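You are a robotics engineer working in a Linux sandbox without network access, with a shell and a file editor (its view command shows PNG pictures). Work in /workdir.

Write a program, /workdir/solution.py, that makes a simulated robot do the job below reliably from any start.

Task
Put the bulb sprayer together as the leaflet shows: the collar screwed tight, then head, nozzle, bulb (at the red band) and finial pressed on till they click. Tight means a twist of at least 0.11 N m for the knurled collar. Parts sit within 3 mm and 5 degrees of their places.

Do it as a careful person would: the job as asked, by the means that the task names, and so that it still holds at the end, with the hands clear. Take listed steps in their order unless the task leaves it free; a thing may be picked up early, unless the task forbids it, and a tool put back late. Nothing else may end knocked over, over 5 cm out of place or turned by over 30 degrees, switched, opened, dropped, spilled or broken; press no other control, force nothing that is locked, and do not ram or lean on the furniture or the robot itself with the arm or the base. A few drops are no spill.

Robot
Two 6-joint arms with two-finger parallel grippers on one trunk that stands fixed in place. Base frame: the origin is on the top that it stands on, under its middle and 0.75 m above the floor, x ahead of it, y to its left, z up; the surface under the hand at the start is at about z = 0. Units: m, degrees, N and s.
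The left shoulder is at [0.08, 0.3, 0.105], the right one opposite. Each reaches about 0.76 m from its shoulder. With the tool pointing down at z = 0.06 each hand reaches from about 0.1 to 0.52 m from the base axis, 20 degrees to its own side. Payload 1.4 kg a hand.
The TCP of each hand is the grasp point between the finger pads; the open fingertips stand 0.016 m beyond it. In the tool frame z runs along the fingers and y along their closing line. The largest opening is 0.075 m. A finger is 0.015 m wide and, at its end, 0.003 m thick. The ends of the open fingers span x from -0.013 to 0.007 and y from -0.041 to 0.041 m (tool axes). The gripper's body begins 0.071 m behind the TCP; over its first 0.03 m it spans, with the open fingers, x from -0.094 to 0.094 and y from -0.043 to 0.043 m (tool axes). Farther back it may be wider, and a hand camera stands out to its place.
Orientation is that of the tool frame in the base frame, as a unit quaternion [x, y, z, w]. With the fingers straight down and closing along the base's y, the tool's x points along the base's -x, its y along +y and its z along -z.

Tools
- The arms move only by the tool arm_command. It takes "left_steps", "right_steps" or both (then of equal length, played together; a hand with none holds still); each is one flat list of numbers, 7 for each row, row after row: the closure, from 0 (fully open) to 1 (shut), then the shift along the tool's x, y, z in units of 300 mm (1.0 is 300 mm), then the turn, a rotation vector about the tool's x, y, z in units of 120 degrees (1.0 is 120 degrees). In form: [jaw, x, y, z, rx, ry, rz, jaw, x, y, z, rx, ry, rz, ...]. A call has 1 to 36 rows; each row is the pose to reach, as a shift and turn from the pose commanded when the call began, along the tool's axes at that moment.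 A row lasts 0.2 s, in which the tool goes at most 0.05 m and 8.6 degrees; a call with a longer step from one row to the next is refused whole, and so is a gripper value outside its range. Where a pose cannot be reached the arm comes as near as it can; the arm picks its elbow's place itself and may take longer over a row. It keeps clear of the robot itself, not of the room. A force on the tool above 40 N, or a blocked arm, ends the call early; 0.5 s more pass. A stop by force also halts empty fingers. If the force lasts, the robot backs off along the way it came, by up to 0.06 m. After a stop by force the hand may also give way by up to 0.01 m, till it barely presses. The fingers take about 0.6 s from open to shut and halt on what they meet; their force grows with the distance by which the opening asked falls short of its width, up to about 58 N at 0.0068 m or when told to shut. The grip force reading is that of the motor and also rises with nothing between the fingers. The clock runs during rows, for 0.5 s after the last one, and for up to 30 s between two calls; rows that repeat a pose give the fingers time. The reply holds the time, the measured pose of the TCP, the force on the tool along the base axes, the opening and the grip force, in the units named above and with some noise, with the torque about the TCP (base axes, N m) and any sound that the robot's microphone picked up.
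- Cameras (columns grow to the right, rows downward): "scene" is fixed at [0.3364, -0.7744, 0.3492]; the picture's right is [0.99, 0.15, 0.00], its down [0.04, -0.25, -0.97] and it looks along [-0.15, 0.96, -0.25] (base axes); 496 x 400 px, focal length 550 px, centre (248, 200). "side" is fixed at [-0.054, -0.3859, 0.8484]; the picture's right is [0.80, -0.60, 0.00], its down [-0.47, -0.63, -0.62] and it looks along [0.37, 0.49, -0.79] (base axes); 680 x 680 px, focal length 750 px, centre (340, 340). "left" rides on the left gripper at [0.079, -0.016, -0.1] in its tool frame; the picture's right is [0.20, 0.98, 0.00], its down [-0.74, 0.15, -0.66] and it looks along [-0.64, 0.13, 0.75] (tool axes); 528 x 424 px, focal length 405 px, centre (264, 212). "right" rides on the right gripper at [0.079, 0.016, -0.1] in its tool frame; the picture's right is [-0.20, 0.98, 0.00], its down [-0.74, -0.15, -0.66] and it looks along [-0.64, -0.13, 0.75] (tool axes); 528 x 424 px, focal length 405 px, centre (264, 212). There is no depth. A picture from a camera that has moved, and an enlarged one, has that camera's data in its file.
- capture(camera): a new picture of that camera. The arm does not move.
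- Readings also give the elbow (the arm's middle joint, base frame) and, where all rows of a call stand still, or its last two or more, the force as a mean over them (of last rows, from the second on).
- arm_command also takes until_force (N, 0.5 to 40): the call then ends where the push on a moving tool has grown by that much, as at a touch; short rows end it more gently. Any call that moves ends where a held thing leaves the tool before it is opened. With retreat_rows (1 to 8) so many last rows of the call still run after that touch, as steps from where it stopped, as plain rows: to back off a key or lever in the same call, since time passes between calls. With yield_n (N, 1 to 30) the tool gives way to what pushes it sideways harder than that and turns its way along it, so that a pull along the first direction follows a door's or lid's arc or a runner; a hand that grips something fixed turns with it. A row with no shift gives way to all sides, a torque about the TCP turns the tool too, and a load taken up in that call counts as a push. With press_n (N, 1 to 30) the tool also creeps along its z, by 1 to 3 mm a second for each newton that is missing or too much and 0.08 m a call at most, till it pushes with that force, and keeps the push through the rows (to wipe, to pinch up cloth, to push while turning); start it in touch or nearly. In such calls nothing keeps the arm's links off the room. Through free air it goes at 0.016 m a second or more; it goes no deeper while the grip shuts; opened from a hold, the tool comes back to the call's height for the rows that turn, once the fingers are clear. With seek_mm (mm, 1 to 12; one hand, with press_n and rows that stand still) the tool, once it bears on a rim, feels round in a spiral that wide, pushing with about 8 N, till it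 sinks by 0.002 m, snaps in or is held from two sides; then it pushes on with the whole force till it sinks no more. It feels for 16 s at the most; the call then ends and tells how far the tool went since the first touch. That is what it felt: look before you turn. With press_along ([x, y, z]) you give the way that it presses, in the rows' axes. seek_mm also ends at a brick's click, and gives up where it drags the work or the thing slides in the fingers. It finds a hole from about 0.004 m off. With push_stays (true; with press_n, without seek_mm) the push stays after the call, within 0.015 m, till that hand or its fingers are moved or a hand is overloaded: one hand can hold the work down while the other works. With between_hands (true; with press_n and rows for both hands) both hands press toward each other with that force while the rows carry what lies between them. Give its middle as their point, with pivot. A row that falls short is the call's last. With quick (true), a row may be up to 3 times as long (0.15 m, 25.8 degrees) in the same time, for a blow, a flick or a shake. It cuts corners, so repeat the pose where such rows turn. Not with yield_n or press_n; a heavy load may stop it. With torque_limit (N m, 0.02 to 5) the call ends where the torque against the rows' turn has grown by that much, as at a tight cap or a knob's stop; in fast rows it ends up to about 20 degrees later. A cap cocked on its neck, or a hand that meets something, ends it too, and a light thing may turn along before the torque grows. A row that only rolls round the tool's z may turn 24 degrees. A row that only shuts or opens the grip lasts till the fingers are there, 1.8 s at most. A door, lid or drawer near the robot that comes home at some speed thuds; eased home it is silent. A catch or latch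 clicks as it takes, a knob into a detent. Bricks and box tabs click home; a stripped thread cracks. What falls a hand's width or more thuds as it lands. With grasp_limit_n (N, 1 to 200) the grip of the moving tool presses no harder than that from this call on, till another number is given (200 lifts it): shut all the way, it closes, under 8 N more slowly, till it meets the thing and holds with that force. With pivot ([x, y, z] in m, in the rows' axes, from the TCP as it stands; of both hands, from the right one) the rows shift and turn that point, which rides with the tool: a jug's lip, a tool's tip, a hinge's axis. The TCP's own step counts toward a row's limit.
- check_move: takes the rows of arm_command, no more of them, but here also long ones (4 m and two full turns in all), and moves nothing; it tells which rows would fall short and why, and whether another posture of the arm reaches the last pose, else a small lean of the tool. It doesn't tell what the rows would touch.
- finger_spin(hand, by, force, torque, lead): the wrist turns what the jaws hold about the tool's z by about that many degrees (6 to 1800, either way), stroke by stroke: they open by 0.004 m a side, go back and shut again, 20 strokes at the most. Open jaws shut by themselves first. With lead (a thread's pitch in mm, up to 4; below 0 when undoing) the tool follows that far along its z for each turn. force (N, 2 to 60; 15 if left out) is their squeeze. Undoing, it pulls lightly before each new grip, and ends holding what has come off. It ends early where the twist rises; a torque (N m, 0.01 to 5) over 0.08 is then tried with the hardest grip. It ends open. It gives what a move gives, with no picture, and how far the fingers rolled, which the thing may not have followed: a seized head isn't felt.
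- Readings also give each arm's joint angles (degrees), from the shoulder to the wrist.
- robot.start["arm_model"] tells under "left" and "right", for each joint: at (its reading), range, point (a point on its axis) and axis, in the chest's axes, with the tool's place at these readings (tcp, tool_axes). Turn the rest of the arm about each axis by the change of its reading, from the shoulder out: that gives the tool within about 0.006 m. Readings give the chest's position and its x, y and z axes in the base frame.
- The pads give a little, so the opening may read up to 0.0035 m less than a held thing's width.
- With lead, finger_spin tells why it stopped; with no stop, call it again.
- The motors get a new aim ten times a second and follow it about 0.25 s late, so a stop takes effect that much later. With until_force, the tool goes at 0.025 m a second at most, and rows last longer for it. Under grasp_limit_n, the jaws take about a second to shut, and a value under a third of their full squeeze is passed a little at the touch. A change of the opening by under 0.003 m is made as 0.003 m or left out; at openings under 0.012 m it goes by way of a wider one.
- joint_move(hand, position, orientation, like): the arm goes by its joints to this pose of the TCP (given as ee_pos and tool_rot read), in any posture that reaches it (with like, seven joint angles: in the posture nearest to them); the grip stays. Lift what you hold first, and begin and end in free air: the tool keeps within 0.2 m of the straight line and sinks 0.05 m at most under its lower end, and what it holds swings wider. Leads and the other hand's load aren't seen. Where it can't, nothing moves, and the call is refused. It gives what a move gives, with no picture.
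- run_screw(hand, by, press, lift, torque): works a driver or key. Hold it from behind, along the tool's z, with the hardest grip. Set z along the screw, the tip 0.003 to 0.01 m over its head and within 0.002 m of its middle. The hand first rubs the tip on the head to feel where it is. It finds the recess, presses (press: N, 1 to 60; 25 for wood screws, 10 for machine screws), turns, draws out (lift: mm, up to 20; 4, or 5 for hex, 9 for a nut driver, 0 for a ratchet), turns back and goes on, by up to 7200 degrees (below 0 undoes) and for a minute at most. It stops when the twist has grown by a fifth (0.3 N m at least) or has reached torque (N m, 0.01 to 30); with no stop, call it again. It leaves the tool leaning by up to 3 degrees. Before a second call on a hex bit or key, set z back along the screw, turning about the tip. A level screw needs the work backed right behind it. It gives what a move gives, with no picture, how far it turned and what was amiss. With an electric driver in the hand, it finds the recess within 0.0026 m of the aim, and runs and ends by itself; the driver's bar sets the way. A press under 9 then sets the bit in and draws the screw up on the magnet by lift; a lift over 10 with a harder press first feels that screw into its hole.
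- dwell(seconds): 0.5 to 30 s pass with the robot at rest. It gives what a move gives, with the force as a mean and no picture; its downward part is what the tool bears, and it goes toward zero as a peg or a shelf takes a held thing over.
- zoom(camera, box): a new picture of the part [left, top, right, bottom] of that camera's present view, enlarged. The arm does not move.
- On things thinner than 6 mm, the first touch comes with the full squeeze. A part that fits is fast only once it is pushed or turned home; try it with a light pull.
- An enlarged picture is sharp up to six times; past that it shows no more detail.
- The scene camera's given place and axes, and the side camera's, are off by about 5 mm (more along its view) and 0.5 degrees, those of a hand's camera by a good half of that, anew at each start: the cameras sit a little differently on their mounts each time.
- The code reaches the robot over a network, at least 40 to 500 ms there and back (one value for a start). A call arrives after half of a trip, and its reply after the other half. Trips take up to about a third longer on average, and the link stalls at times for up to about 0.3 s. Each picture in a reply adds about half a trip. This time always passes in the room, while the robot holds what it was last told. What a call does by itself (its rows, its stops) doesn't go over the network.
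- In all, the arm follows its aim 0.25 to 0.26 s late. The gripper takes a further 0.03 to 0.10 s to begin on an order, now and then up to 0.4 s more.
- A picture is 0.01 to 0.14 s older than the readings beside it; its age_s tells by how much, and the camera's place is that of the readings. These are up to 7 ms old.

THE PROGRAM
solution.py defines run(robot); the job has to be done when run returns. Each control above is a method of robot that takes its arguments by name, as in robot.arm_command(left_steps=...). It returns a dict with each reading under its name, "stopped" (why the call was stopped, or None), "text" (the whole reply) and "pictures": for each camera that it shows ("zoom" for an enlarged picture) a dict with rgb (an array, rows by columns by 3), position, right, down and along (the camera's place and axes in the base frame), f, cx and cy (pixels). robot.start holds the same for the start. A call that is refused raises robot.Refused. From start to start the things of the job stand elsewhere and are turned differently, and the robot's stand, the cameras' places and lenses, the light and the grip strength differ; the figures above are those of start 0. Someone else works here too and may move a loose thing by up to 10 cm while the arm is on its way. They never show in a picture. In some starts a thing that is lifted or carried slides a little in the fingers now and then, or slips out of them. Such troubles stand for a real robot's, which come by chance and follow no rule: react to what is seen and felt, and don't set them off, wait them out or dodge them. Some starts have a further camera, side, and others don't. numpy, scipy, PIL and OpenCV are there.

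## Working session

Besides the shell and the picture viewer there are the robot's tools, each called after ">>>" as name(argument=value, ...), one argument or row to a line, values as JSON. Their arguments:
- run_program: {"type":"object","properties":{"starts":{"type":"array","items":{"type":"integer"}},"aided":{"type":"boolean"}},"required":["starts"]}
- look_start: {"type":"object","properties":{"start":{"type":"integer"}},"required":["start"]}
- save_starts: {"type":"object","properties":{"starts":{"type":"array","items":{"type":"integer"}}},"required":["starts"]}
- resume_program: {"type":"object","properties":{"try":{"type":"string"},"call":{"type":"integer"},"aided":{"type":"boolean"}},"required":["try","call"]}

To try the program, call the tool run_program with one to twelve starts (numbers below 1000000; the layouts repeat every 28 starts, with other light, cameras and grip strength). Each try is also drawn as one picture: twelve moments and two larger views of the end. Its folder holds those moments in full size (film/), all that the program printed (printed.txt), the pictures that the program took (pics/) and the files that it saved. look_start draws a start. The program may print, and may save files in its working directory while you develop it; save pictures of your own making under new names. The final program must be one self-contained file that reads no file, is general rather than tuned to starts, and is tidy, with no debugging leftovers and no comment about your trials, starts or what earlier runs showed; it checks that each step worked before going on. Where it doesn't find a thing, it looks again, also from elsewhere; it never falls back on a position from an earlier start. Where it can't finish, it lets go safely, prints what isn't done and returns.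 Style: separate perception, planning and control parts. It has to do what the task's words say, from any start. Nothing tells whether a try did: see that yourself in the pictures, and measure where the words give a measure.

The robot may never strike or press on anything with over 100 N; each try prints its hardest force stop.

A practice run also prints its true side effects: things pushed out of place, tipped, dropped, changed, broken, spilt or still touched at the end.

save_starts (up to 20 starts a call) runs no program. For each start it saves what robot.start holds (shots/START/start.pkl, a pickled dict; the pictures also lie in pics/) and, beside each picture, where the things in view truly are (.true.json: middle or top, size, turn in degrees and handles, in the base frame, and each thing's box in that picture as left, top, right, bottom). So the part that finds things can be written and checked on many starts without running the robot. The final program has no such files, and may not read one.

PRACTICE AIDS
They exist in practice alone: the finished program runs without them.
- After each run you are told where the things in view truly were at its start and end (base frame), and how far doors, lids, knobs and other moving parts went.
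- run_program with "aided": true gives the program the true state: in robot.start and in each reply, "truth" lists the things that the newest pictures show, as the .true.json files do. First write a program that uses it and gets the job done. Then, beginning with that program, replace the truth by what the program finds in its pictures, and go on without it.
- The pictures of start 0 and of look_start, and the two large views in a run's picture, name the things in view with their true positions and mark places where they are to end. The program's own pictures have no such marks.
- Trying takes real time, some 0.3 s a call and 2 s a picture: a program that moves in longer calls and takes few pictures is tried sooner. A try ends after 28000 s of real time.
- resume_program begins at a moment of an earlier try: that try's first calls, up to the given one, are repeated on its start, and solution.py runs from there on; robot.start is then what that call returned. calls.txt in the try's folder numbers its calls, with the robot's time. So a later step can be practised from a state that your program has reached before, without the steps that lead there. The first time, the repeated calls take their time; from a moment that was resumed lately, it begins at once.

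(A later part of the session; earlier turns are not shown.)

```bash
cd /workdir; sed -n 1,420p src/h_job.py
```

```text
# ======================================================================================
# The job
# ======================================================================================

STATION = np.array([0.24, 0.02])
COLLAR_HEIGHT, COLLAR_WIDTH = SEATS["collar"][2, 3] + 17 * MM, GRIPS["collar"][0].width
CORNERS = np.array(list(itertools.product((-1, 1), repeat=3)))
TABLE = np.stack(np.meshgrid(np.arange(0.02, 0.44, 0.03), np.arange(-0.33, 0.4, 0.03), [0.015]), -1).reshape(-1, 3)
TABLE = TABLE[cdist(TABLE[:, :2], [[0, 0], BASE["left"][:2], BASE["right"][:2]]).min(1) > 0.08]
# How near to its seat a part has to be held before it may be let go to drop there; the others are pressed till they click.
DROPS = {"ring": 5 * MM, "tube": 3 * MM, "collar": 14 * MM}
SURE, ATTEMPTS = 0.56, 6


class Job:
    def __init__(self, robot):
        self.calibration, self.scene = Calibration(), Scene()
        self.rig = Rig(robot, self.calibration, self.scene)
        self.planner = Planner(self.scene, self.calibration, robot.start["pictures"])
        self.doubted, self.widths, self.lookouts = set(), {}, []
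        self.station, self.askew, self.turned = None, np.eye(4), 0.0

    # ---- moving about

    def go(self, hand, goal, floor=0.0):
        """Takes a hand to a pose by a clear route, the other hand giving way if it has to."""
        route = self.planner.route(hand, goal, self.rig.gap(hand), floor)
        if route is None and self.scene.holder("flacon") != OTHER[hand] and self.park(OTHER[hand]):
            route = self.planner.route(hand, goal, self.rig.gap(hand), floor)
        if route is None:
            raise Failed(f"no clear route for the {hand} hand")
        self.travel(hand, route)

    def travel(self, hand, route):
        """Follows a route. A hand that is stopped on it goes back a little."""
        stopped = self.rig.follow(hand, route)
        if stopped:
            reached = np.argmin(norm((route - self.rig.tool(hand)).reshape(-1, 16)))
            if reached:
                self.rig.follow(hand, route[:reached][::-1][:4])
            raise Failed(f"the {hand} hand stopped on its way: {stopped}")

    def park(self, hand):
        """Takes a hand up and out of the way. Returns whether it moved."""
        goal = self.planner.parking(hand)
        route = self.planner.route(hand, goal, self.rig.gap(hand)) if norm((goal - self.rig.tool(hand))[:3, 3]) > 0.03 else None
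        if route is not None:
            self.travel(hand, route)
        return route is not None

    def open(self, hand, gap=FULL_GAP):
        """Opens a hand, first taking it where there is room for that."""
        if abs(self.rig.gap(hand) - gap) > 3 * MM:
            if self.planner.room(hand).clearance(self.rig.tool(hand), gap)[0] < 3 * MM:
                self.park(hand)
            self.rig.jaws(hand, gap)

    def admits(self, hand, tools, gap):
        """Opens a hand and tells whether the robot's own guard would let it go through some poses like that."""
        self.open(hand, gap)
        return self.rig.admits(hand, tools)

    # ---- looking

    def scan(self, hand, points, wanted, count):
        """Pictures of the wanted points from a few places, well above whatever may stand about."""
        for each in (hand, OTHER[hand]):
            self.park(each)
        self.open(hand)
        views = []
        for tool in self.planner.survey(hand, points, wanted, count, 0.11):
            route = self.planner.route(hand, tool, FULL_GAP, 0.1)
            if route is not None:
                self.travel(hand, route)
                views.append(self.rig.look(hand))
        return views

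    def survey(self):
        """Looks the whole table over, learns the arms' errors and finds the board and the parts."""
        scene, views = self.scene, []
        for hand in HANDS:
            wanted = ramp(TABLE[:, 1] * SIDE[hand], -0.16, -0.06) * (0.3 + ramp(TABLE[:, 0], 0.08, 0.14))
            own = self.scan(hand, TABLE, wanted, 8)
            for view in own:
                self.calibration.add(view)
            self.calibration.learn_mount(own)
            views += own
        if not self.calibration.solve():
            raise Failed("the board is not in sight")
        scene.board = self.calibration.board_pose()
        scene.poses.update({name: scene.board @ T for name, T in STOWED.items()})
        self.rig.update()
        for view in views:
            view.pose = self.calibration.camera(view.state)
            view.grippers[0] = self.calibration.tool(view.state), view.state.gap
        self.note("views", views)
        for name in ("flacon", "head", "collar", "finial", "ring"):
            self.locate(name, views)

    def locate(self, name, views=()):
        """Finds a resting part. Till it is sure, it looks closer at the likeliest place, round the last known one, or everywhere."""
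        scene, views = self.scene, list(views)
        last = scene.poses.get(name)
        hints = [last] * (last is not None and name != "flacon") + ([scene.seat(name)] if name in SEATS and last is not None else [])
        visited = []
        for _ in range(7):
            finder = Finder(views, scene.board)
            rating, T = finder.find(name, scene.members(name), scene.solids([name]), hints) if views else (0.0, None)
            self.note("locate", name, rating, T, views)
            fresh = T is not None and not any(norm(T[:2, 3] - place) < 0.02 for place in visited)
            if rating > (SURE if fresh else SURE - 0.1):
                scene.poses[name] = T
                self.doubted.discard(name)
                return
            if fresh and rating > 0.35:
                visited.append(T[:2, 3])
                points, count = apply(T, SHAPES[name].centre) + CORNERS * [0.025, 0.025, 0.005], 3
            elif last is not None and not views:
                points, count = TABLE[np.argsort(norm(TABLE[:, :2] - last[:2, 3]))[:50]], 4
            else:
                points, count = TABLE, 5
            free = [hand for hand in HANDS if hand not in scene.held]
            for hand in free if len(points) == len(TABLE) else [max(free, key=lambda h: SIDE[h] * points[:, 1].mean())]:
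                views += self.scan(hand, points, (0.01 + ramp(points[:, 1] * SIDE[hand], -0.16, -0.06)) / (0.3 + finder.shown(points)), count)
        raise Failed(f"the {name} can't be found")

    def around(self, name, room):
        T = self.scene.poses[name]
        hull = np.vstack([apply(T @ place, shape.hull[::4]) for shape, place in self.scene.members(name)])
        return (hull[:, None] + CORNERS * room).reshape(-1, 3)

    def recheck(self, name, hand):
        """Has a hand's camera confirm where a resting part is."""
        view = self.rig.look(hand, self.around(name, 8 * MM))
        view.slack = FIRM
        T = self.scene.poses[name]
        upright = abs(T[2, 2]) > 0.995
        body = Body(self.scene.members(name), T, information([4 * MM, 4 * MM, 0.6 * MM], [0.3, 0.3, 3] if upright else [2, 2, 10]), 7 * MM)
        fit_bodies([view], [body], self.scene.solids([name]))
        if body.support < 0.3 or body.colour < 0.35:
            raise Lost(name)
        self.scene.poses[name] = body.pose

    def measure(self, hand, name):
        """Looks with both cameras at a held part and at what it goes on. The part may have slid in the jaws."""
        scene, tool = self.scene, self.rig.tool(hand)
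        part, base = scene.mating(hand, name)
        points = np.vstack([base.centre + CORNERS * 17 * MM, apply(part.pose, Z * 10 * MM) + CORNERS * 15 * MM])
        own, other = (self.rig.look(h, points) for h in (hand, OTHER[hand]))
        own.slack, read, other.pose = FIRM, other.pose, self.askew @ other.pose
        part, base = fit_pair([own, other], [part, base], scene.solids([name, "flacon"]), tool @ pose(Z * 9 * MM))
        for thing, body in (("flacon", base), (name, part)):
            if body.support < 0.28 or body.colour < 0.3:
                raise Lost(thing)
        self.askew = other.pose @ inverse(read)
        scene.held[hand] = name, inverse(tool) @ part.pose
        scene.poses.update({name: part.pose, "flacon": base.pose})
        if scene.holder("flacon"):
            scene.held[OTHER[hand]] = "flacon", inverse(self.rig.tool(OTHER[hand])) @ base.pose

    # ---- taking and laying down

    def take(self, name, pick):
        hand, scene, rig = pick.hand, self.scene, self.rig
        self.park(OTHER[hand])
        way = Z if pick.from_above else -(scene.poses[name] @ pick.grasp)[:3, 2]
        before = shifted(scene.skewed(name, pick.skew) @ pick.grasp, way * STANDOFF)
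        if self.planner.room(hand).clearance(before, FULL_GAP)[0] < 8 * MM or not self.admits(hand, [before, shifted(before, -way * 0.01)], FULL_GAP):
            self.open(hand, pick.width + 2 * JAW_ROOM)
        self.go(hand, before)
        self.recheck(name, hand)
        scene.poses[name] = scene.skewed(name, pick.skew)
        tool = scene.poses[name] @ pick.grasp
        rig.closure[hand] = 1 - (pick.width + 2 * JAW_ROOM) / FULL_GAP
        rig.straight(hand, shifted(tool, way * 0.025))
        rig.straight(hand, shifted(tool, way * 5 * MM), until_force=9)
        for higher in (0, 1.3 * MM, 2.6 * MM):
            rig.steer(hand, shifted(tool, way * higher), tool[:3, 3], way, 1.1 * MM, 0.9 * MM, 5)
            rig.jaws(hand, 0)
            spare = rig.gap(hand) - pick.width
            if abs(spare) < 4.5 * MM:
                break
            rig.jaws(hand, max(pick.width, rig.gap(hand)) + 2 * JAW_ROOM)
            if spare < 0 or higher > 2 * MM or name not in STOWED:
                raise Lost(name)
        in_hand = inverse(rig.tool(hand)) @ scene.poses[name]
        across = inverse(pick.grasp)[1, :3]
        in_hand = twisted(in_hand, np.r_[0, 0, 0, np.cross(in_hand[:3, :3] @ across, Y)], apply(in_hand, pick.grasp[:3, 3]))
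        scene.held[hand] = name, shifted(in_hand, -Y * apply(in_hand, pick.grasp[:3, 3])[1])
        self.widths[hand] = rig.gap(hand)
        rig.update()

    def release(self, hand):
        self.rig.jaws(hand, self.rig.gap(hand) + 2 * JAW_ROOM)
        if self.scene.held.pop(hand, [None])[0] == "flacon":
            self.scene.stand_flacon()

    def lay(self, hand, goal):
        name, in_hand = self.scene.held[hand]
        tool = goal @ inverse(in_hand)
        self.go(hand, shifted(tool, Z * 6 * MM))
        self.rig.straight(hand, shifted(tool, -Z * 1.5 * MM), until_force=8)
        self.release(hand)
        self.scene.poses[name] = shifted(goal, (self.scene.poses[name] - goal)[:3, 3] * [1, 1, 0])

    def choose(self, name):
        """The best grasp on a part that the robot's own guard allows."""
        for pick in itertools.islice(self.planner.picks(name), 120):
            self.park(OTHER[pick.hand])
            tool = self.scene.skewed(name, pick.skew) @ pick.grasp
            if self.admits(pick.hand, shifted(np.array([tool] * 3), np.outer([STANDOFF, STANDOFF / 2, -2 * MM], Z)), pick.width + 2 * JAW_ROOM):
                return pick
        raise Failed(f"no way to take the {name}")

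    def fetch(self, name):
        """Takes a part so that it can be put on, laying it down anew on the way if need be. Returns the hand."""
        for _ in range(4):
            pick, axis = self.choose(name), self.scene.poses[name][:3, 2]
            self.take(name, pick)
            if name == "tube" and axis[2] > 0.9:
                self.travel(pick.hand, line_between(self.rig.tool(pick.hand), shifted(self.rig.tool(pick.hand), axis * (TRAVEL[name] + HOVER))))
            if pick.lay is None:
                return pick.hand
            self.lay(pick.hand, pick.lay)
        raise Failed(f"the {name} does not come to lie as needed")

    def place_flacon(self):
        """Stands the flacon where both hands can work on it."""
        scene, planner = self.scene, self.planner
        F = scene.poses["flacon"]
        if self.station is not None and norm(F[:2, 3] - self.station) < 0.04:
            return
        for hand, (name, _) in list(scene.held.items()):
            self.lay(hand, planner.laying(hand))
        spots = planner.free_spots("flacon", STATION, 2, 0.02)
        if norm(spots[0][:2] - F[:2, 3]) > 0.03:
            pick = planner.move("flacon", [(3 * k, pose(spot, F[:3, :3])) for k, spot in enumerate(spots)])
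            self.take("flacon", pick)
            self.lay(pick.hand, pick.lay)
        self.station = scene.poses["flacon"][:2, 3].copy()

    # ---- putting parts on

    def present(self, hand, name):
        """Brings a held part before its seat, with the other hand watching it or holding the sprayer against it."""
        other, planner = OTHER[hand], self.planner
        if name in BRACES:
            seated, pick = planner.bracing(hand, name)
            on_flacon = inverse(self.scene.poses["flacon"]) @ seated
            self.take("flacon", pick)
            seated = self.scene.poses["flacon"] @ on_flacon
        else:
            seated, self.lookouts = planner.watching(hand, name)
        self.go(hand, shifted(seated, self.scene.seat(name)[:3, 2] * (TRAVEL[name] + HOVER)))
        self.askew = np.eye(4)
        if name not in BRACES and not self.watch(other):
            raise Failed(f"the {other} hand has no view of the {name}'s seat")

    def watch(self, hand):
        """Takes a hand to the best lookout that is left and unlike those it has had. Returns whether there was one."""
        self.open(hand)
        while self.lookouts:
            tool = self.lookouts.pop(0)
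            route = self.planner.route(hand, tool, FULL_GAP)
            if route is not None:
                self.travel(hand, route)
                self.lookouts, self.askew = [T for T in self.lookouts if norm((T - tool)[:3, 3]) > 0.05], np.eye(4)
                return True
        return False

    def line_up(self, hand, name, short):
        """Steers a held part, by what both cameras see, till it is in line with its seat and `short` of it."""
        scene = self.scene
        for _ in range(4):
            seat = scene.seat(name)
            if scene.slant(name) > 14:
                raise Failed(f"the {name} has swung in the jaws")
            self.rig.steer(hand, scene.aimed(hand, name, short), apply(seat, Z * short), seat[:3, 2], 0.5 * MM, 2.5 * MM)
            self.measure(hand, name)
            if norm(scene.short_of_seat(name)[:2]) < 0.7 * MM and scene.slant(name) < 2:
                return

    def slide(self, hand, name, way):
        """Moves a held part toward its seat (or, below 0, away from it), till it has gone that far or meets something."""
        self.rig.straight(hand, shifted(self.rig.tool(hand), -self.scene.seat(name)[:3, 2] * way), step=5 * MM, until_force=8)

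    def press_home(self, hand, name, force, clicks):
        """Presses a part on. Returns whether it clicked or, failing that, holds against a light pull."""
        scene, rig = self.scene, self.rig
        if rig.clicks == clicks:
            rig.push(hand, -scene.seat(name)[:3, 2], scene.poses[name][:3, 3], force, scene.holder("flacon"))
        if rig.clicks > clicks:
            return True
        before = rig.tool(hand)
        self.slide(hand, name, -6 * MM)
        self.measure(hand, name)
        fast = norm(scene.short_of_seat(name)) < 2 * MM and scene.slant(name) < 4
        if fast:
            rig.straight(hand, before, until_force=8)
        return fast

    def put_on(self, hand, name):
        """Guides a part that is before its seat on to it, and lets go."""
        scene, clicks, short = self.scene, self.rig.clicks, TRAVEL[name] + 2.5 * MM
        self.measure(hand, name)
        for force in (30, 33, 36):
            self.line_up(hand, name, short)
            self.note("lined", name)
            self.slide(hand, name, scene.short_of_seat(name)[2] + 0.5 * MM)
            self.measure(hand, name)
            self.note("entered", name)
            off = scene.short_of_seat(name)
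            entered = off[2] < TRAVEL[name] - 2.5 * MM
            if name in DROPS:
                done = off[2] < DROPS[name] and norm(off[:2]) < 3 * MM
            else:
                in_line = norm(off[:2]) < (2.5 * MM if entered else 1.2 * MM)
                done = in_line and self.press_home(hand, name, force if entered or name in BRACES else 8, clicks)
            if done:
                self.release(hand)
                if scene.holder("flacon"):
                    self.release(OTHER[hand])
                scene.mount(name)
                return
            short = min(scene.short_of_seat(name)[2] + 3 * MM, TRAVEL[name] + 2.5 * MM)
            if name not in BRACES:
                self.watch(OTHER[hand])
        raise Failed(f"the {name} does not go on")

    def fit(self, name):
        if name in DROPS and not self.scene.holder(name) and norm(self.scene.short_of_seat(name)) < DROPS[name]:
            return self.scene.mount(name)
        self.place_flacon()
        if name in BRACES and not self.scene.holder(name):
            self.face_front()
        hand = self.scene.holder(name) or self.fetch(name)
        self.present(hand, name)
        self.put_on(hand, name)

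    # ---- turning

    def grip_collar(self, hand, tools):
        """Grips the collar at the first of some upright poses about its axis. Returns them as the hand now stands."""
        rig, opening = self.rig, COLLAR_WIDTH + 2 * JAW_ROOM
        self.park(OTHER[hand])
        there = norm((tools[0] - rig.tool(hand))[:3, 3]) < 0.012 and rig.tool(hand)[2, 2] < -0.99 and abs(rig.gap(hand) - opening) < 5 * MM
        if not there or "head" in self.scene.fitted:
            self.open(hand)
            self.go(hand, shifted(tools[0], Z * 0.03))
            before = self.scene.poses["flacon"].copy()
            self.recheck("flacon", hand)
            tools = shifted(tools, (self.scene.poses["flacon"] - before)[:3, 3] * [1, 1, 0])
            rig.closure[hand] = 1 - opening / FULL_GAP
            rig.straight(hand, shifted(tools[0], Z * 4 * MM), until_force=9)
        else:
            self.travel(hand, self.planner.swivel(hand, shifted(tools[0], Z * 4 * MM)))
        rig.steer(hand, tools[0], tools[0, :3, 3], Z, 1 * MM, 2.5 * MM, 3)
        rig.jaws(hand, 0)
        if abs(rig.gap(hand) - COLLAR_WIDTH) > 4.5 * MM:
            self.release(hand)
            raise Lost("flacon")
        return shifted(tools, (rig.tool(hand) - tools[0])[:3, 3] * [0.5, 0.5, 1])

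    def tighten(self, name):
        """Screws the collar down stroke by stroke, bearing on it so that the mat holds the flacon.
        It is tight when, near the thread's end, the torque stops the hand twice."""
        rig, planner, stops = self.rig, self.planner, 0
        yaws = np.arange(360, -360, -7.5)
        hand = max(HANDS, key=lambda h: len(planner.stroke(h, COLLAR_HEIGHT, COLLAR_WIDTH, yaws))
                   - 50 * norm((rig.tool(h) - self.scene.poses["flacon"])[:3, 3]))
        for _ in range(9):
            tools = self.grip_collar(hand, planner.stroke(hand, COLLAR_HEIGHT, COLLAR_WIDTH, yaws)[:34])
            roll = rig.states[hand].q[5]
            try:
                stopped = rig.screw(hand, tools[:8] if stops else tools, 24, 0.2)
            finally:
                self.turned += abs(rig.states[hand].q[5] - roll)
                self.release(hand)
            stops += stopped and self.turned > 500
            self.note("turned", self.turned, stops)
            if stops >= 2 or stops and self.turned > 1000:
                return
        raise Failed(f"the {name} does not come tight")

    def face_front(self):
        """Turns the sprayer by its collar till the head's red end faces the robot."""
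        for _ in range(4):
            F = self.scene.poses["flacon"]
            wanted, yaw = turn_to_front(F), FRONT - turn_to_front(F)
            if abs(wanted) < FRONT_TOLERANCE:
                return
            options = []
            for hand, across in itertools.product(HANDS, (0, 180)):
                tools = self.planner.stroke(hand, COLLAR_HEIGHT, COLLAR_WIDTH, yaw + across + np.linspace(0, wanted, 2 + int(abs(wanted) / 8)))
                if len(tools) > 1 and abs(tools[0, :3, 0] @ F[:3, 0]) > 0.9999:
                    options.append((len(tools), hand, tools))
            if not options:
                raise Failed("no hand can turn the sprayer")
            _, hand, tools = max(options, key=lambda option: option[0])
            tools = self.grip_collar(hand, tools)
            self.scene.held[hand] = "flacon", inverse(self.rig.tool(hand)) @ pose(self.scene.poses["flacon"][:3, 3], F[:3, :3])
            self.widths[hand] = self.rig.gap(hand)
            self.travel(hand, tools)
            self.release(hand)

    # ---- mishaps

    def regroup(self, keep):
        """Brings the hands and what is known back into order after a mishap. A part that is held well may be kept."""
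        scene, rig = self.scene, self.rig
        for hand in sorted(scene.held, key=lambda h: scene.held[h][0] == "flacon"):
            name = scene.held[hand][0]
            rig.stay(hand, 2)
            if abs(rig.gap(hand) - self.widths[hand]) > 2.5 * MM:
                self.doubted.add(name)
            if rig.gap(hand) < 2 * MM or name == "flacon" and scene.poses[name][2, 3] < BOARD_TOP + 5 * MM:
                self.release(hand)
            elif name != "flacon" and norm(scene.short_of_seat(name)[:2]) < 6 * MM and scene.short_of_seat(name)[2] < TRAVEL[name] + 4 * MM:
```

```bash
cd /workdir; sed -n 420,470p src/h_job.py; cat dev/dbg.py dev/x9.py dev/full.py dev/probe2.py
```

```text
            elif name != "flacon" and norm(scene.short_of_seat(name)[:2]) < 6 * MM and scene.short_of_seat(name)[2] < TRAVEL[name] + 4 * MM:
                self.slide(hand, name, scene.short_of_seat(name)[2] - TRAVEL[name] - HOVER)
        for hand, (name, _) in list(scene.held.items()):
            if not keep or name in self.doubted or name == "flacon":
                self.lay(hand, self.planner.laying(hand))
        for name in sorted(self.doubted & set(scene.poses), key=lambda name: name != "flacon"):
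            self.locate(name)

    def persist(self, step, *arguments):
        """Does a step, and tries it anew after each mishap."""
        for attempt in range(ATTEMPTS):
            try:
                if attempt:
                    self.regroup(keep=attempt % 2)
                return step(*arguments)
            except Failed as failure:
                print(f"Mishap: {failure}.")
                self.note("mishap", failure)
                if isinstance(failure, Lost):
                    self.doubted.add(failure.name)
        raise Failed("it failed too often")

    def withdraw(self):
        """Lays down what is still held and takes both hands clear."""
        self.doubted.clear()
        for step in [functools.partial(self.regroup, False)] * 2 + [functools.partial(self.park, hand) for hand in HANDS * 2]:
            try:
                step()
            except Failed as failure:
                print(f"Mishap while withdrawing: {failure}.")

    def note(self, *a):
        pass


STEPS = [("finding the parts", Job.survey), ("the ring", Job.fit, "ring"), ("the dip tube", Job.fit, "tube"), ("the collar", Job.fit, "collar"),
         ("tightening the collar", Job.tighten, "collar"), ("the head", Job.fit, "head"), ("the nozzle", Job.fit, "nozzle"),
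         ("the bulb", Job.fit, "bulb"), ("the finial", Job.fit, "finial")]


def run(robot):
    job = Job(robot)
    for done, (_, step, *arguments) in enumerate(STEPS):
        try:
            job.persist(step, job, *arguments)
        except Failed:
            print("Not done: " + ", ".join(title for title, *_ in STEPS[done:]) + ".")
            break
    else:
        print("The sprayer is together.")
    job.withdraw()


# ---------------- dev hooks
import os,pickle,time,glob
np.set_printoptions(precision=1,suppress=True,linewidth=200)
G=dict(n=0,calls=0,truth={},job=None,verbose=True,t0=time.time())
def P(*a):
    with open('log.txt','a') as f: print(*a,file=f)
import threading
def watchdog(seconds):
    def bark():
        print('WATCHDOG',flush=True); import faulthandler,sys; faulthandler.dump_traceback(file=sys.stdout); os._exit(3)
    if G.get('dog'): G['dog'].cancel()
    G['dog']=threading.Timer(seconds,bark); G['dog'].daemon=True; G['dog'].start()
watchdog(420)
def _draw(view,bodies,others=()):
    im=view.rgb.copy(); solids=[s for b in bodies for s in b.solids()]+list(others)
    for b,c in zip(bodies,[(0,255,0),(0,255,255),(255,0,255)]):
        for u in Outline(view,b,solids,160).pixels: cv2.circle(im,tuple(int(x) for x in np.rint(u*16)),13,c,-1,cv2.LINE_AA,4)
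    return im
def _name(b): return [n for n,s in SHAPES.items() if s is b.members[0][0]][0]
_fit=fit_bodies
def fit_bodies(views,bodies,others=(),*a,**k):
    before=[b.pose for b in bodies]; vb=[v.pose for v in views]
    _fit(views,bodies,others,*a,**k); G['n']+=1
    if not G['verbose']: return
    P('  fit%03d'%G['n'],*['%s d%s a%.1f s%.2f c%.2f;'%(_name(b),twist_between(p,b.pose,b.centre)[:3]*1000,np.degrees(norm(twist_between(p,b.pose,b.centre)[3:])),b.support,b.colour) for b,p in zip(bodies,before)],
      'views',*[twist_between(p,v.pose,bodies[0].centre)[:3]*1000 for p,v in zip(vb[1:],views[1:])])
    cv2.imwrite('fit%03d_%s.jpg'%(G['n'],_name(bodies[0])),np.hstack([_draw(v,bodies,others) for v in views[:4]])[:,:,::-1])
class Spy:
    def __init__(s,robot): s._r=robot; s.start=robot.start; s.Refused=robot.Refused; s._note(robot.start)
    def _note(s,r):
        for t in r.get('truth') or []: G['truth'][t['name'].split()[-1]]=t
    def __getattr__(s,name):
        def f(**k):
            G['calls']+=1
            try: r=getattr(s._r,name)(**k)
            except s._r.Refused as e: P('REFUSED',name,e); G['calls']-=1; raise
            s._note(r)
            if name=='check_move': P('   #%d check'%G['calls'],r['text'].replace('\n',' | ')[:260])
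            elif name not in('zoom','capture'):
                extra=[l[:90] if 'changed by as much' in l else l for l in r['text'].split('\n') if l and not l.startswith(('left_','right_','time_s','chest','left joints','right joints','stops so far'))]
                opts={a:b for a,b in k.items() if not a.endswith('_steps') and a not in('position','orientation','press_along')}
                if (opts and opts!={'until_force':9}) or extra or r['stopped']:
                    hs=[k['hand']] if 'hand' in k else [h for h in HANDS if h+'_steps' in k]
                    P('   #%d %.0fs'%(G['calls'],r['time_s']),name,opts,*['%s F%s T%s gap%.1f'%(h[0],np.array(r[h+'_ft_force']),r[h+'_ft_torque'],r[h+'_finger_gap']*1000) for h in hs],'STOP' if r['stopped'] else '',' | '.join(extra)[:400])
            return r
        return f
def truth_rel(*names):
    T=G['truth']; f=np.array(T['flacon']['centre'])-Z*0.039
    P('  TRUTH flacon',f*1000,T['flacon']['yaw'],T['flacon']['tilt'],*['%s %s y%s t%s;'%(n,(np.array(T[n]['centre'])-f)*1000,T[n]['yaw'],T[n]['tilt']) for n in names if n in T])
def from_truth(job):
    T=G['truth']; sc=job.scene; B=sc.board; tb=T['board']; M=B@inverse(pose([*tb['centre'][:2],BOARD_TOP],turn(Z,tb['yaw']+90)))
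    sc.poses['tube']=B@pose(np.array([45,220,63])*MM); sc.poses['nozzle']=B@pose(np.array([-45,-228,14])*MM,axes(Y,Z)); sc.poses['bulb']=B@pose(np.array([65,-142.5,20])*MM,axes(-Y,Z))
    for n in ['flacon','ring','collar','head','finial']:
        S=SHAPES[n]; c=apply(M,T[n]['centre']); t=T[n]['tilt']; best=(-1,None)
        W=[v for v in job.views if v.shows(v.project(c),25)]
        for R in [turn(Z,a)@turn(X,t)@turn(Z,f) for a in (range(0,360,10) if t%180 else [0]) for f in ((0,180) if n=='head' else (0,))]:
            b=Body([(S,np.eye(4))],pose(c-R@S.centre,R),information(3*MM,5 if t%180 else 0.1),reach=4*MM)
            s=np.sum([colour_match(v,b,[]) for v in W[:4]],0); s=s[1]/max(s[0],1)
            if s>best[0]: best=(s,b)
        b=best[1]; first=[v.pose for v in W]
        if t%180: fit_bodies(W[:4],[b])
        for v,p in zip(W,first): v.pose=p
        sc.poses[n]=shifted(b.pose,-Z*Room(sc,'left').ground(apply(b.pose,S.hull)).min())
def save(job,tag):
    st=dict(cal=job.calibration.__dict__,scene=job.scene.__dict__,closure=job.rig.closure,ways=job.rig.ways,calls=G['calls'],n=G['n'],truth=G['truth'],
            lens={h:job.planner.lenses[h] for h in HANDS},extra=G.get('extra'),job={k:v for k,v in job.__dict__.items() if k in('doubted','widths','station','turned')})
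    pickle.dump(st,open('ck_%s.pkl'%tag,'wb')); P('== checkpoint',tag,'call',G['calls'],'real %.0fs'%(time.time()-G['t0']))
def restore(robot,path):
    st=pickle.load(open(path,'rb')); robot.start=dict(robot.start,pictures=st['lens']); job=Job(robot)
    job.calibration.__dict__.update(st['cal']); job.scene.__dict__.update(st['scene']); job.rig.closure=st['closure']; job.rig.ways=st['ways']
    G.update(calls=st['calls'],n=st['n'],extra=st.get('extra')); G['truth']=dict(st['truth'],**G['truth']); job.__dict__.update(st.get('job',{})); job.rig.update(); return job
def dump_views(views,name):
    pickle.dump([dict(rgb=v.rgb,f=v.f,middle=v.middle,pose=v.pose,grippers=v.grippers,balls=v.balls,state=v.state.__dict__) for v in views],open(name,'wb'))
_steer=Rig.steer
def steer(self,hand,goal,point,axis,*a):
    offs=[]; f=self.follow
    def follow(h,t,**k):
        r=f(h,t,**k); o=twist_between(goal,self.tool(hand),point)[:3]*1000; offs.append('%.1f/%.1f'%(norm(np.cross(o,axis)),o@axis)); return r
    self.follow=follow
    try: _steer(self,hand,goal,point,axis,*a)
    finally: del self.follow
    P('  steer',*offs)
Rig.steer=steer
def off(job,n): P('  off',n,job.scene.short_of_seat(n)*1000,'angle %.1f'%angle_between(job.scene.poses[n][:3,2],job.scene.seat(n)[:3,2]))
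import traceback
def _trace(self,force,offs,commands):
    P('    push %.1f'%force,*['%s %s F%s'%(o[:3]*1000,np.degrees(o[3:]),self.force(h)) for o,(h,c) in zip(offs,commands.items())])
Rig.trace=_trace
Finder.trace=lambda s,n,b,r,v: P('    cand %s %d,%d t%d r%.2f s%.2f c%.2f v%d'%(n,*(b.centre[:2]*1000),angle_between(b.pose[:3,2],Z),r,b.support,b.colour,len(v)))
_find=Finder.find
def find(*a):
    G['verbose']=False
    try: return _find(*a)
    finally: G['verbose']=True
Finder.find=find
def _note(job,what,*a):
    if what=='views': dump_views(a[0],'survey.pkl'); P('board',job.calibration.board*[1000,1000,1],job.calibration.misfit,len(job.calibration.sights)); save(job,'survey')
    elif what=='locate':
        P('  locate',a[0],'%.2f'%a[1],None if a[2] is None else a[2][:3,3]*1000,len(a[3]))
        if a[3] and len(a[3])!=16: dump_views(a[3][-10:],'views_%s_%d.pkl'%(a[0],G['calls']))
    elif what in('lined','entered'): P(' ',what,end=''); off(job,a[0])
    elif what=='mishap':
        P('MISHAP #%d'%G['calls'],a[0],'|',' < '.join('%s:%d'%(f.name,f.lineno) for f in traceback.extract_tb(a[0].__traceback__)[::-1][:4])); save(job,'mishap%d'%G['calls'])
    else: P(' ',what,*a)
Job.note=_note
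def P(*a,**k):
    with open('log.txt','a') as f: print(*a,file=f,**k)
_take=Job.take
def take(job,n,p):
    P('take',n,p.hand,'lean %.0f'%np.degrees(np.arctan2(np.hypot(*p.grasp[:2,2])*np.sign(p.grasp[2,0]),-p.grasp[2,2])),'LAY' if p.lay is not None else '','#%d'%G['calls']); _take(job,n,p)
Job.take=take
_persist=Job.persist
def persist(job,step,*a):
    _persist(job,step,*a); save(job,step.__name__+''.join(a[1:])); P('   cpu %.0f'%time.process_time())
Job.persist=persist
_run=run

_pair=fit_pair
def fit_pair(views,bodies,others,hinge):
    names={id(s):n for n,s in SHAPES.items()}; pack=lambda L:[(names[id(s)],T) for s,T in L]
    pickle.dump(dict(views=[dict(rgb=v.rgb,f=v.f,middle=v.middle,pose=v.pose,grippers=v.grippers,balls=v.balls,state=v.state.__dict__) for v in views],
        bodies=[dict(b.__dict__,members=pack(b.members)) for b in bodies],others=pack(others),hinge=hinge),open('pair%03d.pkl'%G['calls'],'wb'))
    G['verbose']=False; n=G['n']; vb=views[1].pose
    try: out=_pair(views,bodies,others,hinge)
    finally: G['verbose']=True
    P('  pair%03d x%d'%(G['calls'],G['n']-n),*['%s d%s a%.1f s%.2f c%.2f;'%(_name(b),twist_between(p.pose,b.pose,b.centre)[:3]*1000,np.degrees(norm(twist_between(p.pose,b.pose,b.centre)[3:])),b.support,b.colour) for b,p in zip(out,bodies)],'view',twist_between(vb,views[1].pose,bodies[0].centre)[:3]*1000)
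    cv2.imwrite('pair%03d.jpg'%G['calls'],np.hstack([_draw(v,out,others) for v in views])[:,:,::-1]); return out
_jaws=Rig.jaws
def jaws(r,h,gap,**k):
    _jaws(r,h,gap,**k)
    if gap==0: P('  shut',h,'%.1f'%(r.gap(h)*1000),'#%d'%G['calls'])
Rig.jaws=jaws
def run(robot):
    watchdog(2400)
    try: _run(Spy(robot))
    except Exception: P(traceback.format_exc()); print('CRASH',traceback.format_exc().splitlines()[-1])
import pickle,time
def run(robot):
    rng=np.random.default_rng(int(robot.start['pictures']['left']['f']*1000)%100000); out=[]; t0=time.time()
    job=Job(robot); rig=job.rig; job.scene.board=pose([0.263,0.05,BOARD_TOP])
    for h in HANDS: job.park(h); rig.jaws(h,0.029)
    for hand in HANDS:
        n=40000; par=np.c_[rng.uniform(0.108,0.13,n),rng.uniform(20,120,n),rng.uniform(-60,60,n),rng.uniform(0,35,n)*(1 if hand=='left' else 0.5),rng.integers(0,2,n)*180]
        R=turn(Z,par[:,1])@turn(X,par[:,3])@turn(Y,par[:,2])@turn(Z,par[:,4])@DOWN
        T=pose(np.c_[par[:,0],np.full(n,0.285),np.full(n,0.0085)]-R[:,:,2]*0.0115,R)
        ok=joint_margin(solve_joints(hand,T))>4; T,par=T[ok],par[ok]
        G=gripper_points(0.029,0.04); G=G[G[:,2]<0.01]; low=(T[:,2,:3]@G.T).min(1)+T[:,2,3]; T,par=T[low>0.002],par[low>0.002]
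        T,par=T[:1500],par[:1500]; room=job.planner.room(hand); room.ground=lambda p: p[...,2]+0.02
        c=room.clearance(T,0.029); k=np.flatnonzero(c>np.sort(c)[-500])[:110]
        for i in k:
            ok=rig.admits(hand,[shifted(T[i],Z*0.04),T[i]]); out.append((hand,par[i],c[i],ok,T[i]))
    pickle.dump(out,open('probe.pkl','wb')); print(len(out),sum(o[3] for o in out),time.time()-t0)
```

```bash
cd /workdir; sed -n 1,330p src/f_plan.py
```

```text
# ======================================================================================
# Planning
# ======================================================================================

class Scene:
    """Where things are believed to be. The flacon carries the parts that are on it."""

    def __init__(self):
        self.board = None
        self.poses = {}
        self.fitted = []
        self.held = {}
        self.hands = {}

    def members(self, name):
        return [(SHAPES[name], np.eye(4))] + [(SHAPES[part], SEATS[part]) for part in self.fitted if name == "flacon"]

    def solids(self, skip=()):
        return [(shape, T @ place) for name, T in self.poses.items() if name not in skip for shape, place in self.members(name)]

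    def load(self, hand):
        """The solids that a hand carries, in its tool frame."""
        name, T = self.held.get(hand, (None, None))
        return [(shape, T @ place) for shape, place in self.members(name)] if name else []

    def holder(self, name):
        return next((hand for hand, (held, _) in self.held.items() if held == name), None)

    def seat(self, name):
        return self.poses["flacon"] @ SEATS[name]

    def short_of_seat(self, name):
        return apply(inverse(self.seat(name)), self.poses[name][:3, 3])

    def slant(self, name):
        return angle_between(self.poses[name][:3, 2], self.seat(name)[:3, 2])

    def skewed(self, name, degrees):
        """A part's pose after a turn on the table about the place where it is gripped."""
        T = self.poses[name]
        return twisted(T, np.r_[0, 0, 0, Z * np.radians(degrees)], apply(T, Z * GRIPS[name][0].height))

    def aimed(self, hand, name, short):
        """The tool pose that has a held part in line with its seat and `short` of it."""
        T, seat = self.poses[name], self.seat(name)
        return pose(apply(seat, Z * short), turn_between(T[:3, 2], seat[:3, 2]) @ T[:3, :3]) @ inverse(self.held[hand][1])

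    def stand_flacon(self, front=None):
        F = self.poses["flacon"]
        self.poses["flacon"] = pose([*F[:2, 3], BOARD_TOP], axes(Z, F[:3, 0] if front is None else front))

    def mount(self, name):
        """Counts a part to the sprayer. The head gives it its front."""
        T = self.poses.pop(name)
        self.fitted.append(name)
        self.stand_flacon(T[:3, 0] if name == "head" else None)

    def put(self, hand, tool, gap):
        self.hands[hand] = tool, gap
        if hand in self.held:
            name, in_hand = self.held[hand]
            self.poses[name] = tool @ in_hand

    def mating(self, hand, name):
        """A held part and the flacon as bodies to fit, about the place where they meet."""
        mouth = apply(self.seat(name), Z * (0 if name == "tube" else TRAVEL[name]))
        in_jaws = information([2.5 * MM, 0.6 * MM, 2.5 * MM], [0.8, 4, 0.8], self.hands[hand][0][:3, :3])
        F = self.poses["flacon"]
        F = F if self.holder("flacon") else pose(F[:3, 3], axes(Z, F[:3, 0]))
        return [Body(self.members(name), self.poses[name], in_jaws, 4 * MM, mouth, 0.09 if name == "tube" else 0.045),
                Body(self.members("flacon"), F, information([3 * MM, 3 * MM, 1.5 * MM], [0.5, 0.5, 3]), 5 * MM, mouth, 0.026)]

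    def block(self, eye, hand, tool):
        """Tells a hand's camera what of the robot may stand in its way."""
        eye.grippers = [(tool, self.hands[hand][1]), self.hands[OTHER[hand]]]
        eye.balls = np.vstack([covering_balls(hand, tool)[ARM_BALLS[hand][0] < 4], covering_balls(OTHER[hand], self.hands[OTHER[hand]][0]), MAST])
        return eye


def covering_balls(hand, tool):
    return balls(ball_centres(hand, chain(hand, np.nan_to_num(solve_joints(hand, tool)))), ARM_BALLS[hand][2])


class Room:
    """What one arm has to keep clear of. `other` is the other hand's pose and gap, if it counts."""

    NEAR, LEEWAY = 0.035, 7 * MM
    EASEL_FOOT, EASEL_LEAN = 0.012, 26.0
    UNSEEN_BOARD = pose([0.25, 0, BOARD_TOP])

    def __init__(self, scene, hand, other=None, skip=(), floor=0.0):
        self.hand, self.floor = hand, floor
        self.board = self.UNSEEN_BOARD if scene.board is None else scene.board
        carried = [scene.held[hand][0]] if hand in scene.held else []
        groups = [balls(apply(T, shape.skin[:, :3])) for shape, T in scene.solids([*skip, *carried])]
        groups += [balls(apply(self.board, points)) for points in FIXTURES] + [MAST]
        if other is not None:
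            groups += [covering_balls(OTHER[hand], other[0]) + np.outer(ARM_MARGINS, [0, 0, 0, 1]),
                       balls(apply(other[0], gripper_points(round(other[1], 3), 6 * MM)), 1 * MM)]
        self.groups = [(self._bound(group), group) for group in groups]

    @staticmethod
    def _bound(group):
        middle = group[:, :3].mean(0)
        return balls([middle], (norm(group[:, :3] - middle) + group[:, 3]).max())

    def ground(self, points):
        """Distance of points from the table, the board and the leaflet's easel behind it."""
        local = (points - self.board[:3, 3]) @ self.board[:3, :3]
        lean = np.radians(self.EASEL_LEAN)
        easel = (BOARD_HALF[0] + self.EASEL_FOOT - local[..., 0]) * np.cos(lean) + points[..., 2] * np.sin(lean)
        return np.minimum(np.minimum(points[..., 2] - self.floor, easel), box_distance(local, [*-BOARD_HALF, -1], [*BOARD_HALF, 0]))

    def clearance(self, tools, gap, load=()):
        """For each tool pose, how near the arm and its load come to anything."""
        tools = np.reshape(tools, (-1, 4, 4))
        links, _, radii = ARM_BALLS[self.hand]
        centres = ball_centres(self.hand, chain(self.hand, np.nan_to_num(solve_joints(self.hand, tools))))
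        outline = np.vstack([gripper_points(round(gap, 3), 0.04)] + [apply(T, shape.hull) for shape, T in load])
        least = np.minimum(self.ground(outline @ tools[:, :3, :3].transpose(0, 2, 1) + tools[:, None, :3, 3]).min(1),
                           (self.ground(centres) + self.floor - radii)[:, links > 0].min(1))

        def from_hand(rows, points):
            local = (points - tools[rows, None, :3, 3]) @ tools[rows, :3, :3]
            return np.min([gripper_distance(local, gap)] + [shape.distance((local - T[:3, 3]) @ T[:3, :3]) for shape, T in load], axis=0)

        def from_arm(rows, things):
            apart = cdist(centres[rows].reshape(-1, 3), things[:, :3]).reshape(-1, len(radii), len(things))
            return (np.minimum((apart - (radii + ARM_MARGINS)[:, None])[:, links > 0].min(1), from_hand(rows, things[:, :3])) - things[:, 3]).min(1)

        every, own = np.arange(len(tools)), links < 3
        from_self = np.minimum(from_hand(every, centres[:, own]), norm(centres[:, own] - centres[:, -1:]) - radii[-1]) - radii[own]
        least = np.minimum(least, from_self.min(1) + self.LEEWAY)
        for bound, things in self.groups:
            rows = every[from_arm(every, bound) < np.minimum(least, self.NEAR)]
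            if len(rows):
                least[rows] = np.minimum(least[rows], from_arm(rows, things))
        return np.minimum(least, self.NEAR)


@dataclass
class Grip:
    """A place to pinch a part: its height along the part's axis, the width there and the angles (about the
    axis) at which the jaws may close. `leans` are the least, best and most angles between the tool and the
    axis with which the part can be put on; above 0 the camera is on the side of the part's top."""
    height: float
    width: float
    leans: tuple = ()
    spins: tuple = tuple(range(0, 360, 15))


GRIPS = {"flacon": [Grip(72 * MM, 19.4 * MM), Grip(76 * MM, 27.4 * MM)],
         "ring": [Grip(6 * MM, 33 * MM, (-30, 0, 30))],
         "tube": [Grip(12 * MM, 9.2 * MM, (-40, 0, 40))],
         "collar": [Grip(9 * MM, 27.4 * MM, (0, 0, 0))],
         "head": [Grip(CROSS_HEIGHT, 2 * CROSS_HALF, (-80, 55, 80), (90, 270)),
                  *[Grip(7 * MM, 18 * MM, (), (spin, spin + 180)) for spin in range(0, 180, 15)]],
         "nozzle": [Grip(22 * MM, 13 * MM, (-115, -90, -65)), Grip(24.5 * MM, 13 * MM, (-115, -90, -65))],
         "bulb": [Grip(21 * MM, 12.4 * MM, (65, 90, 115))],
         "finial": [Grip(13.2 * MM, 17 * MM, (-80, 55, 80))]}
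# Where the other hand holds the sprayer against a sideways push: in line with it, on the head's far side.
BRACES = {"nozzle": (SEATS["bulb"], Grip(3.5 * MM, 15 * MM)), "bulb": (SEATS["nozzle"], Grip(17 * MM, 13 * MM))}
PAD_DEPTHS = np.array([4, 8, 10, 11.5, 13.2]) * MM
JAW_ROOM, STANDOFF, HOVER = 6 * MM, 0.04, 8 * MM
FRONT, FRONT_TOLERANCE, REGRASP_COST = 195.0, 20.0, 3.0


def turn_to_front(T):
    """The turn that brings a head's red end round to face the robot, where both hands can work on it."""
    return (FRONT - np.degrees(np.arctan2(T[..., 1, 0], T[..., 0, 0])) + 180) % 360 - 180


class Grasps:
    """All the ways to hold a thing, as tool poses in its frame. Ways of one kind differ only by a turn about its axis."""

    def __init__(self, grips, members):
        skin = np.vstack([apply(T, shape.hull) for shape, T in members])
        self.tools, self.kind, self.width, self.cost, self.final = [], [], [], [], []
        for k, (grip, lean, depth) in enumerate(itertools.product(grips, np.arange(-175, 181, 5), PAD_DEPTHS)):
            R = turn(Z, grip.spins) @ turn(Y, lean) @ DOWN
            tools = pose(Z * grip.height - R[:, :, 2] * depth, R)
            tools = tools[gripper_distance((skin - tools[:, None, :3, 3]) @ R, grip.width + 1.5 * MM).min(1) > 0]
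            final = bool(grip.leans) and grip.leans[0] <= lean <= grip.leans[2]
            off_best = min(abs(lean - grip.leans[1]), abs(lean + grip.leans[1]) + 15) if final else 0
            for values, value in ((self.kind, k), (self.width, grip.width), (self.final, final),
                                  (self.cost, off_best / 25 + (depth / PAD_DEPTHS[-1]) ** 2 + 0.3 * (grip is not grips[0]))):
                values += [value] * len(tools)
            self.tools += list(tools)
        self.tools, self.kind, self.width, self.cost, self.final = map(np.array, (self.tools, self.kind, self.width, self.cost, self.final))

    def by_kind(self, costs):
        """For each way, the least cost among the ways of its kind."""
        least = np.full(self.kind.max() + 1, np.inf)
        np.minimum.at(least, self.kind, costs)
        return least[self.kind]


@dataclass
class Pick:
    """A hand, its pose in the part's frame and the width between its jaws; where to lay the part, if it can't go on
    from that grasp; and by how much the jaws will turn the part on the table as they close."""
    hand: str
    grasp: np.ndarray
    width: float
    lay: np.ndarray = None
    from_above: bool = True
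    skew: float = 0.0


class Planner:
    """Chooses grasps, viewpoints and routes. It works with true poses and moves nothing."""

    def __init__(self, scene, calibration, lenses):
        self.scene, self.calibration, self.lenses = scene, calibration, lenses
        self.random = np.random.default_rng(1)
        self._grasps = {}

    def margin(self, hand, tools):
        return joint_margin(self.calibration.rough_joints(hand, tools))

    def room(self, hand, **options):
        return Room(self.scene, hand, self.scene.hands[OTHER[hand]], **options)

    def _alone(self, hand, **options):
        """An arm's room when the other one is parked."""
        return Room(self.scene, hand, (self.parking(OTHER[hand]), FULL_GAP), **options)

    # ---- routes

    def _within_reach(self, hand, tools):
        """The poses, bent where need be to keep off the joints' stops."""
        read = self.calibration.rough_joints(hand, tools)
        return forward(hand, np.nan_to_num(solve_joints(hand, tools) - read + np.clip(read, JOINT_LOW + 3, JOINT_HIGH - 3)))

    @staticmethod
    def _sweep(hand, a, b):
        """Joint angles from a (left out) to b, a row's length apart."""
        rough = forward(hand, np.linspace(a, b, 9))
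        steps = norm(np.diff(rough[:, :3, 3], axis=0)), Rotation.from_matrix(inverse(rough[:-1, :3, :3]) @ rough[1:, :3, :3]).magnitude()
        return np.linspace(a, b, int(8 * max(steps[0].max() / 0.025, np.degrees(steps[1].max()) / 7)) + 2)[1:]

    def _search(self, hand, starts, goals, free_part):
        """Grows a tree of joint angles from each end till the two meet. Returns the corners of the way, or None."""
        trees = [[[q] for q in starts], [[q] for q in goals]]

        def grow(tree, target):
            way = min(tree, key=lambda way: norm((way[-1] - target) * [1, 1, 0.8, 0.5, 0.4, 0.25]))
            line = self._sweep(hand, way[-1], target)
            count = free_part(line)
            if count:
                tree.append(way + [line[count - 1]])
            return count == len(line)

        for k in range(160):
            tree, other = trees[k % 2], trees[1 - k % 2]
            target = tree[self.random.integers(len(tree))][-1] + self.random.normal(size=6) * [25, 20, 20, 30, 30, 40]
            grow(tree, np.clip(target, np.maximum(JOINT_LOW, [-100, -90, 30, -90, 0, -120]) + 8, JOINT_HIGH - 8))
            if grow(other, tree[-1][-1]):
                corners = trees[0][-1] + trees[1][-1][-2::-1]
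                short = [0]
                while short[-1] < len(corners) - 1:
                    lines = ((j, self._sweep(hand, corners[short[-1]], corners[j])) for j in range(len(corners) - 1, short[-1] + 1, -1))
                    short.append(next((j for j, line in lines if free_part(line) == len(line)), short[-1] + 1))
                return [corners[j] for j in short]
        return None

    def route(self, hand, goal, gap, floor=0.0, margin=0.012):
        """Tool poses that lead clear of everything from where a hand is to a goal; None if there is no such way."""
        room, load, start = self.room(hand, floor=floor), self.scene.load(hand), self.scene.hands[hand][0]
        ends = room.clearance([start, goal], gap, load)
        if ends[1] < min(0, ends[0]) or self.margin(hand, goal) < 0:
            return None

        def exits(T, clear):
            found, back = [T[None]], -T[:3, 2]
            for shift in (0.03 * Z, 0.06 * Z, 0.11 * Z, 0.035 * back, 0.07 * back, -0.05 * X):
                line = line_between(T, shifted(T, shift), 0.015)
                if np.isfinite(solve_joints(hand, line)).all():
                    line = self._within_reach(hand, line)
                    if room.clearance(line, gap, load).min() > min(clear, 3 * MM) - 0.5 * MM:
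                        found.append(np.vstack([T[None], line]))
            return [(solve_joints(hand, line[-1]), line) for line in found]

        def free_part(joints):
            tools = forward(hand, joints)
            wanted = [c - 0.5 * MM + 0.3 * norm(tools[:, :3, 3] - T[:3, 3]) for c, T in zip(ends, (start, goal))]
            return np.argmin(np.r_[room.clearance(tools, gap, load) > np.minimum(np.minimum(*wanted), margin), False])

        outs, ins = exits(start, ends[0]), exits(goal, ends[1])
        pairs = sorted(itertools.product(outs, ins), key=lambda pair: len(pair[0][1]) + len(pair[1][1]))
        corners = next(([a, b] for (a, _), (b, _) in pairs if free_part(line := self._sweep(hand, a, b)) == len(line)), None)
        corners = corners or self._search(hand, [q for q, _ in outs], [q for q, _ in ins], free_part)
        if corners is None:
            return None
        out, back = (next(line for q, line in side if q is corner) for side, corner in ((outs, corners[0]), (ins, corners[-1])))
        legs = [out[1:]] + [forward(hand, self._sweep(hand, a, b)) for a, b in zip(corners, corners[1:])]
        return np.vstack([np.vstack([leg, leg[-1:]]) for leg in legs] + [back[-2::-1]])

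    @staticmethod
    def parking(hand):
        return forward(hand, np.array([-5, -25, 105, 55, 90, 0.0]))

    # ---- viewpoints

    def _lookouts(self, hand, targets, distances, elevations):
        """Random tool poses within reach from which a hand's camera has each target in its picture."""
        draw = functools.partial(self.random.uniform, size=len(targets))
        R = turn(Z, draw(0, 360)) @ turn(Y, 90 + draw(*elevations)) @ turn(Z, draw(0, 360))
        cameras = pose(targets - R[:, :, 2] * draw(*distances)[:, None], R @ turn(X, draw(-16, 8)) @ turn(Y, draw(-20, 20)))
        tools = cameras @ inverse(self.calibration.mount[hand])
        return tools[self.margin(hand, tools) > 8]

    def eye(self, hand, tool, **traits):
        eye = Eye(self.lenses[hand], tool @ self.calibration.mount[hand])
        vars(eye).update(traits)
        return self.scene.block(eye, hand, tool)

    def shown(self, hand, tool, points, solids=()):
        """Which points a hand's camera would show."""
        eye = self.eye(hand, tool)
        seen = eye.shows(eye.project(points), 12)
        seen[seen] = ~hidden(eye, points[seen], solids)
        return seen

    def survey(self, hand, points, wanted, count, floor):
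        """Viewpoints from which a hand sees most of the points; `wanted` weighs them and shrinks for those seen."""
        targets = points[self.random.choice(len(points), 4000, p=wanted / wanted.sum())]
        for distances, elevations in (((0.2, 0.34), (45, 90)), ((0.24, 0.45), (25, 90))):
```

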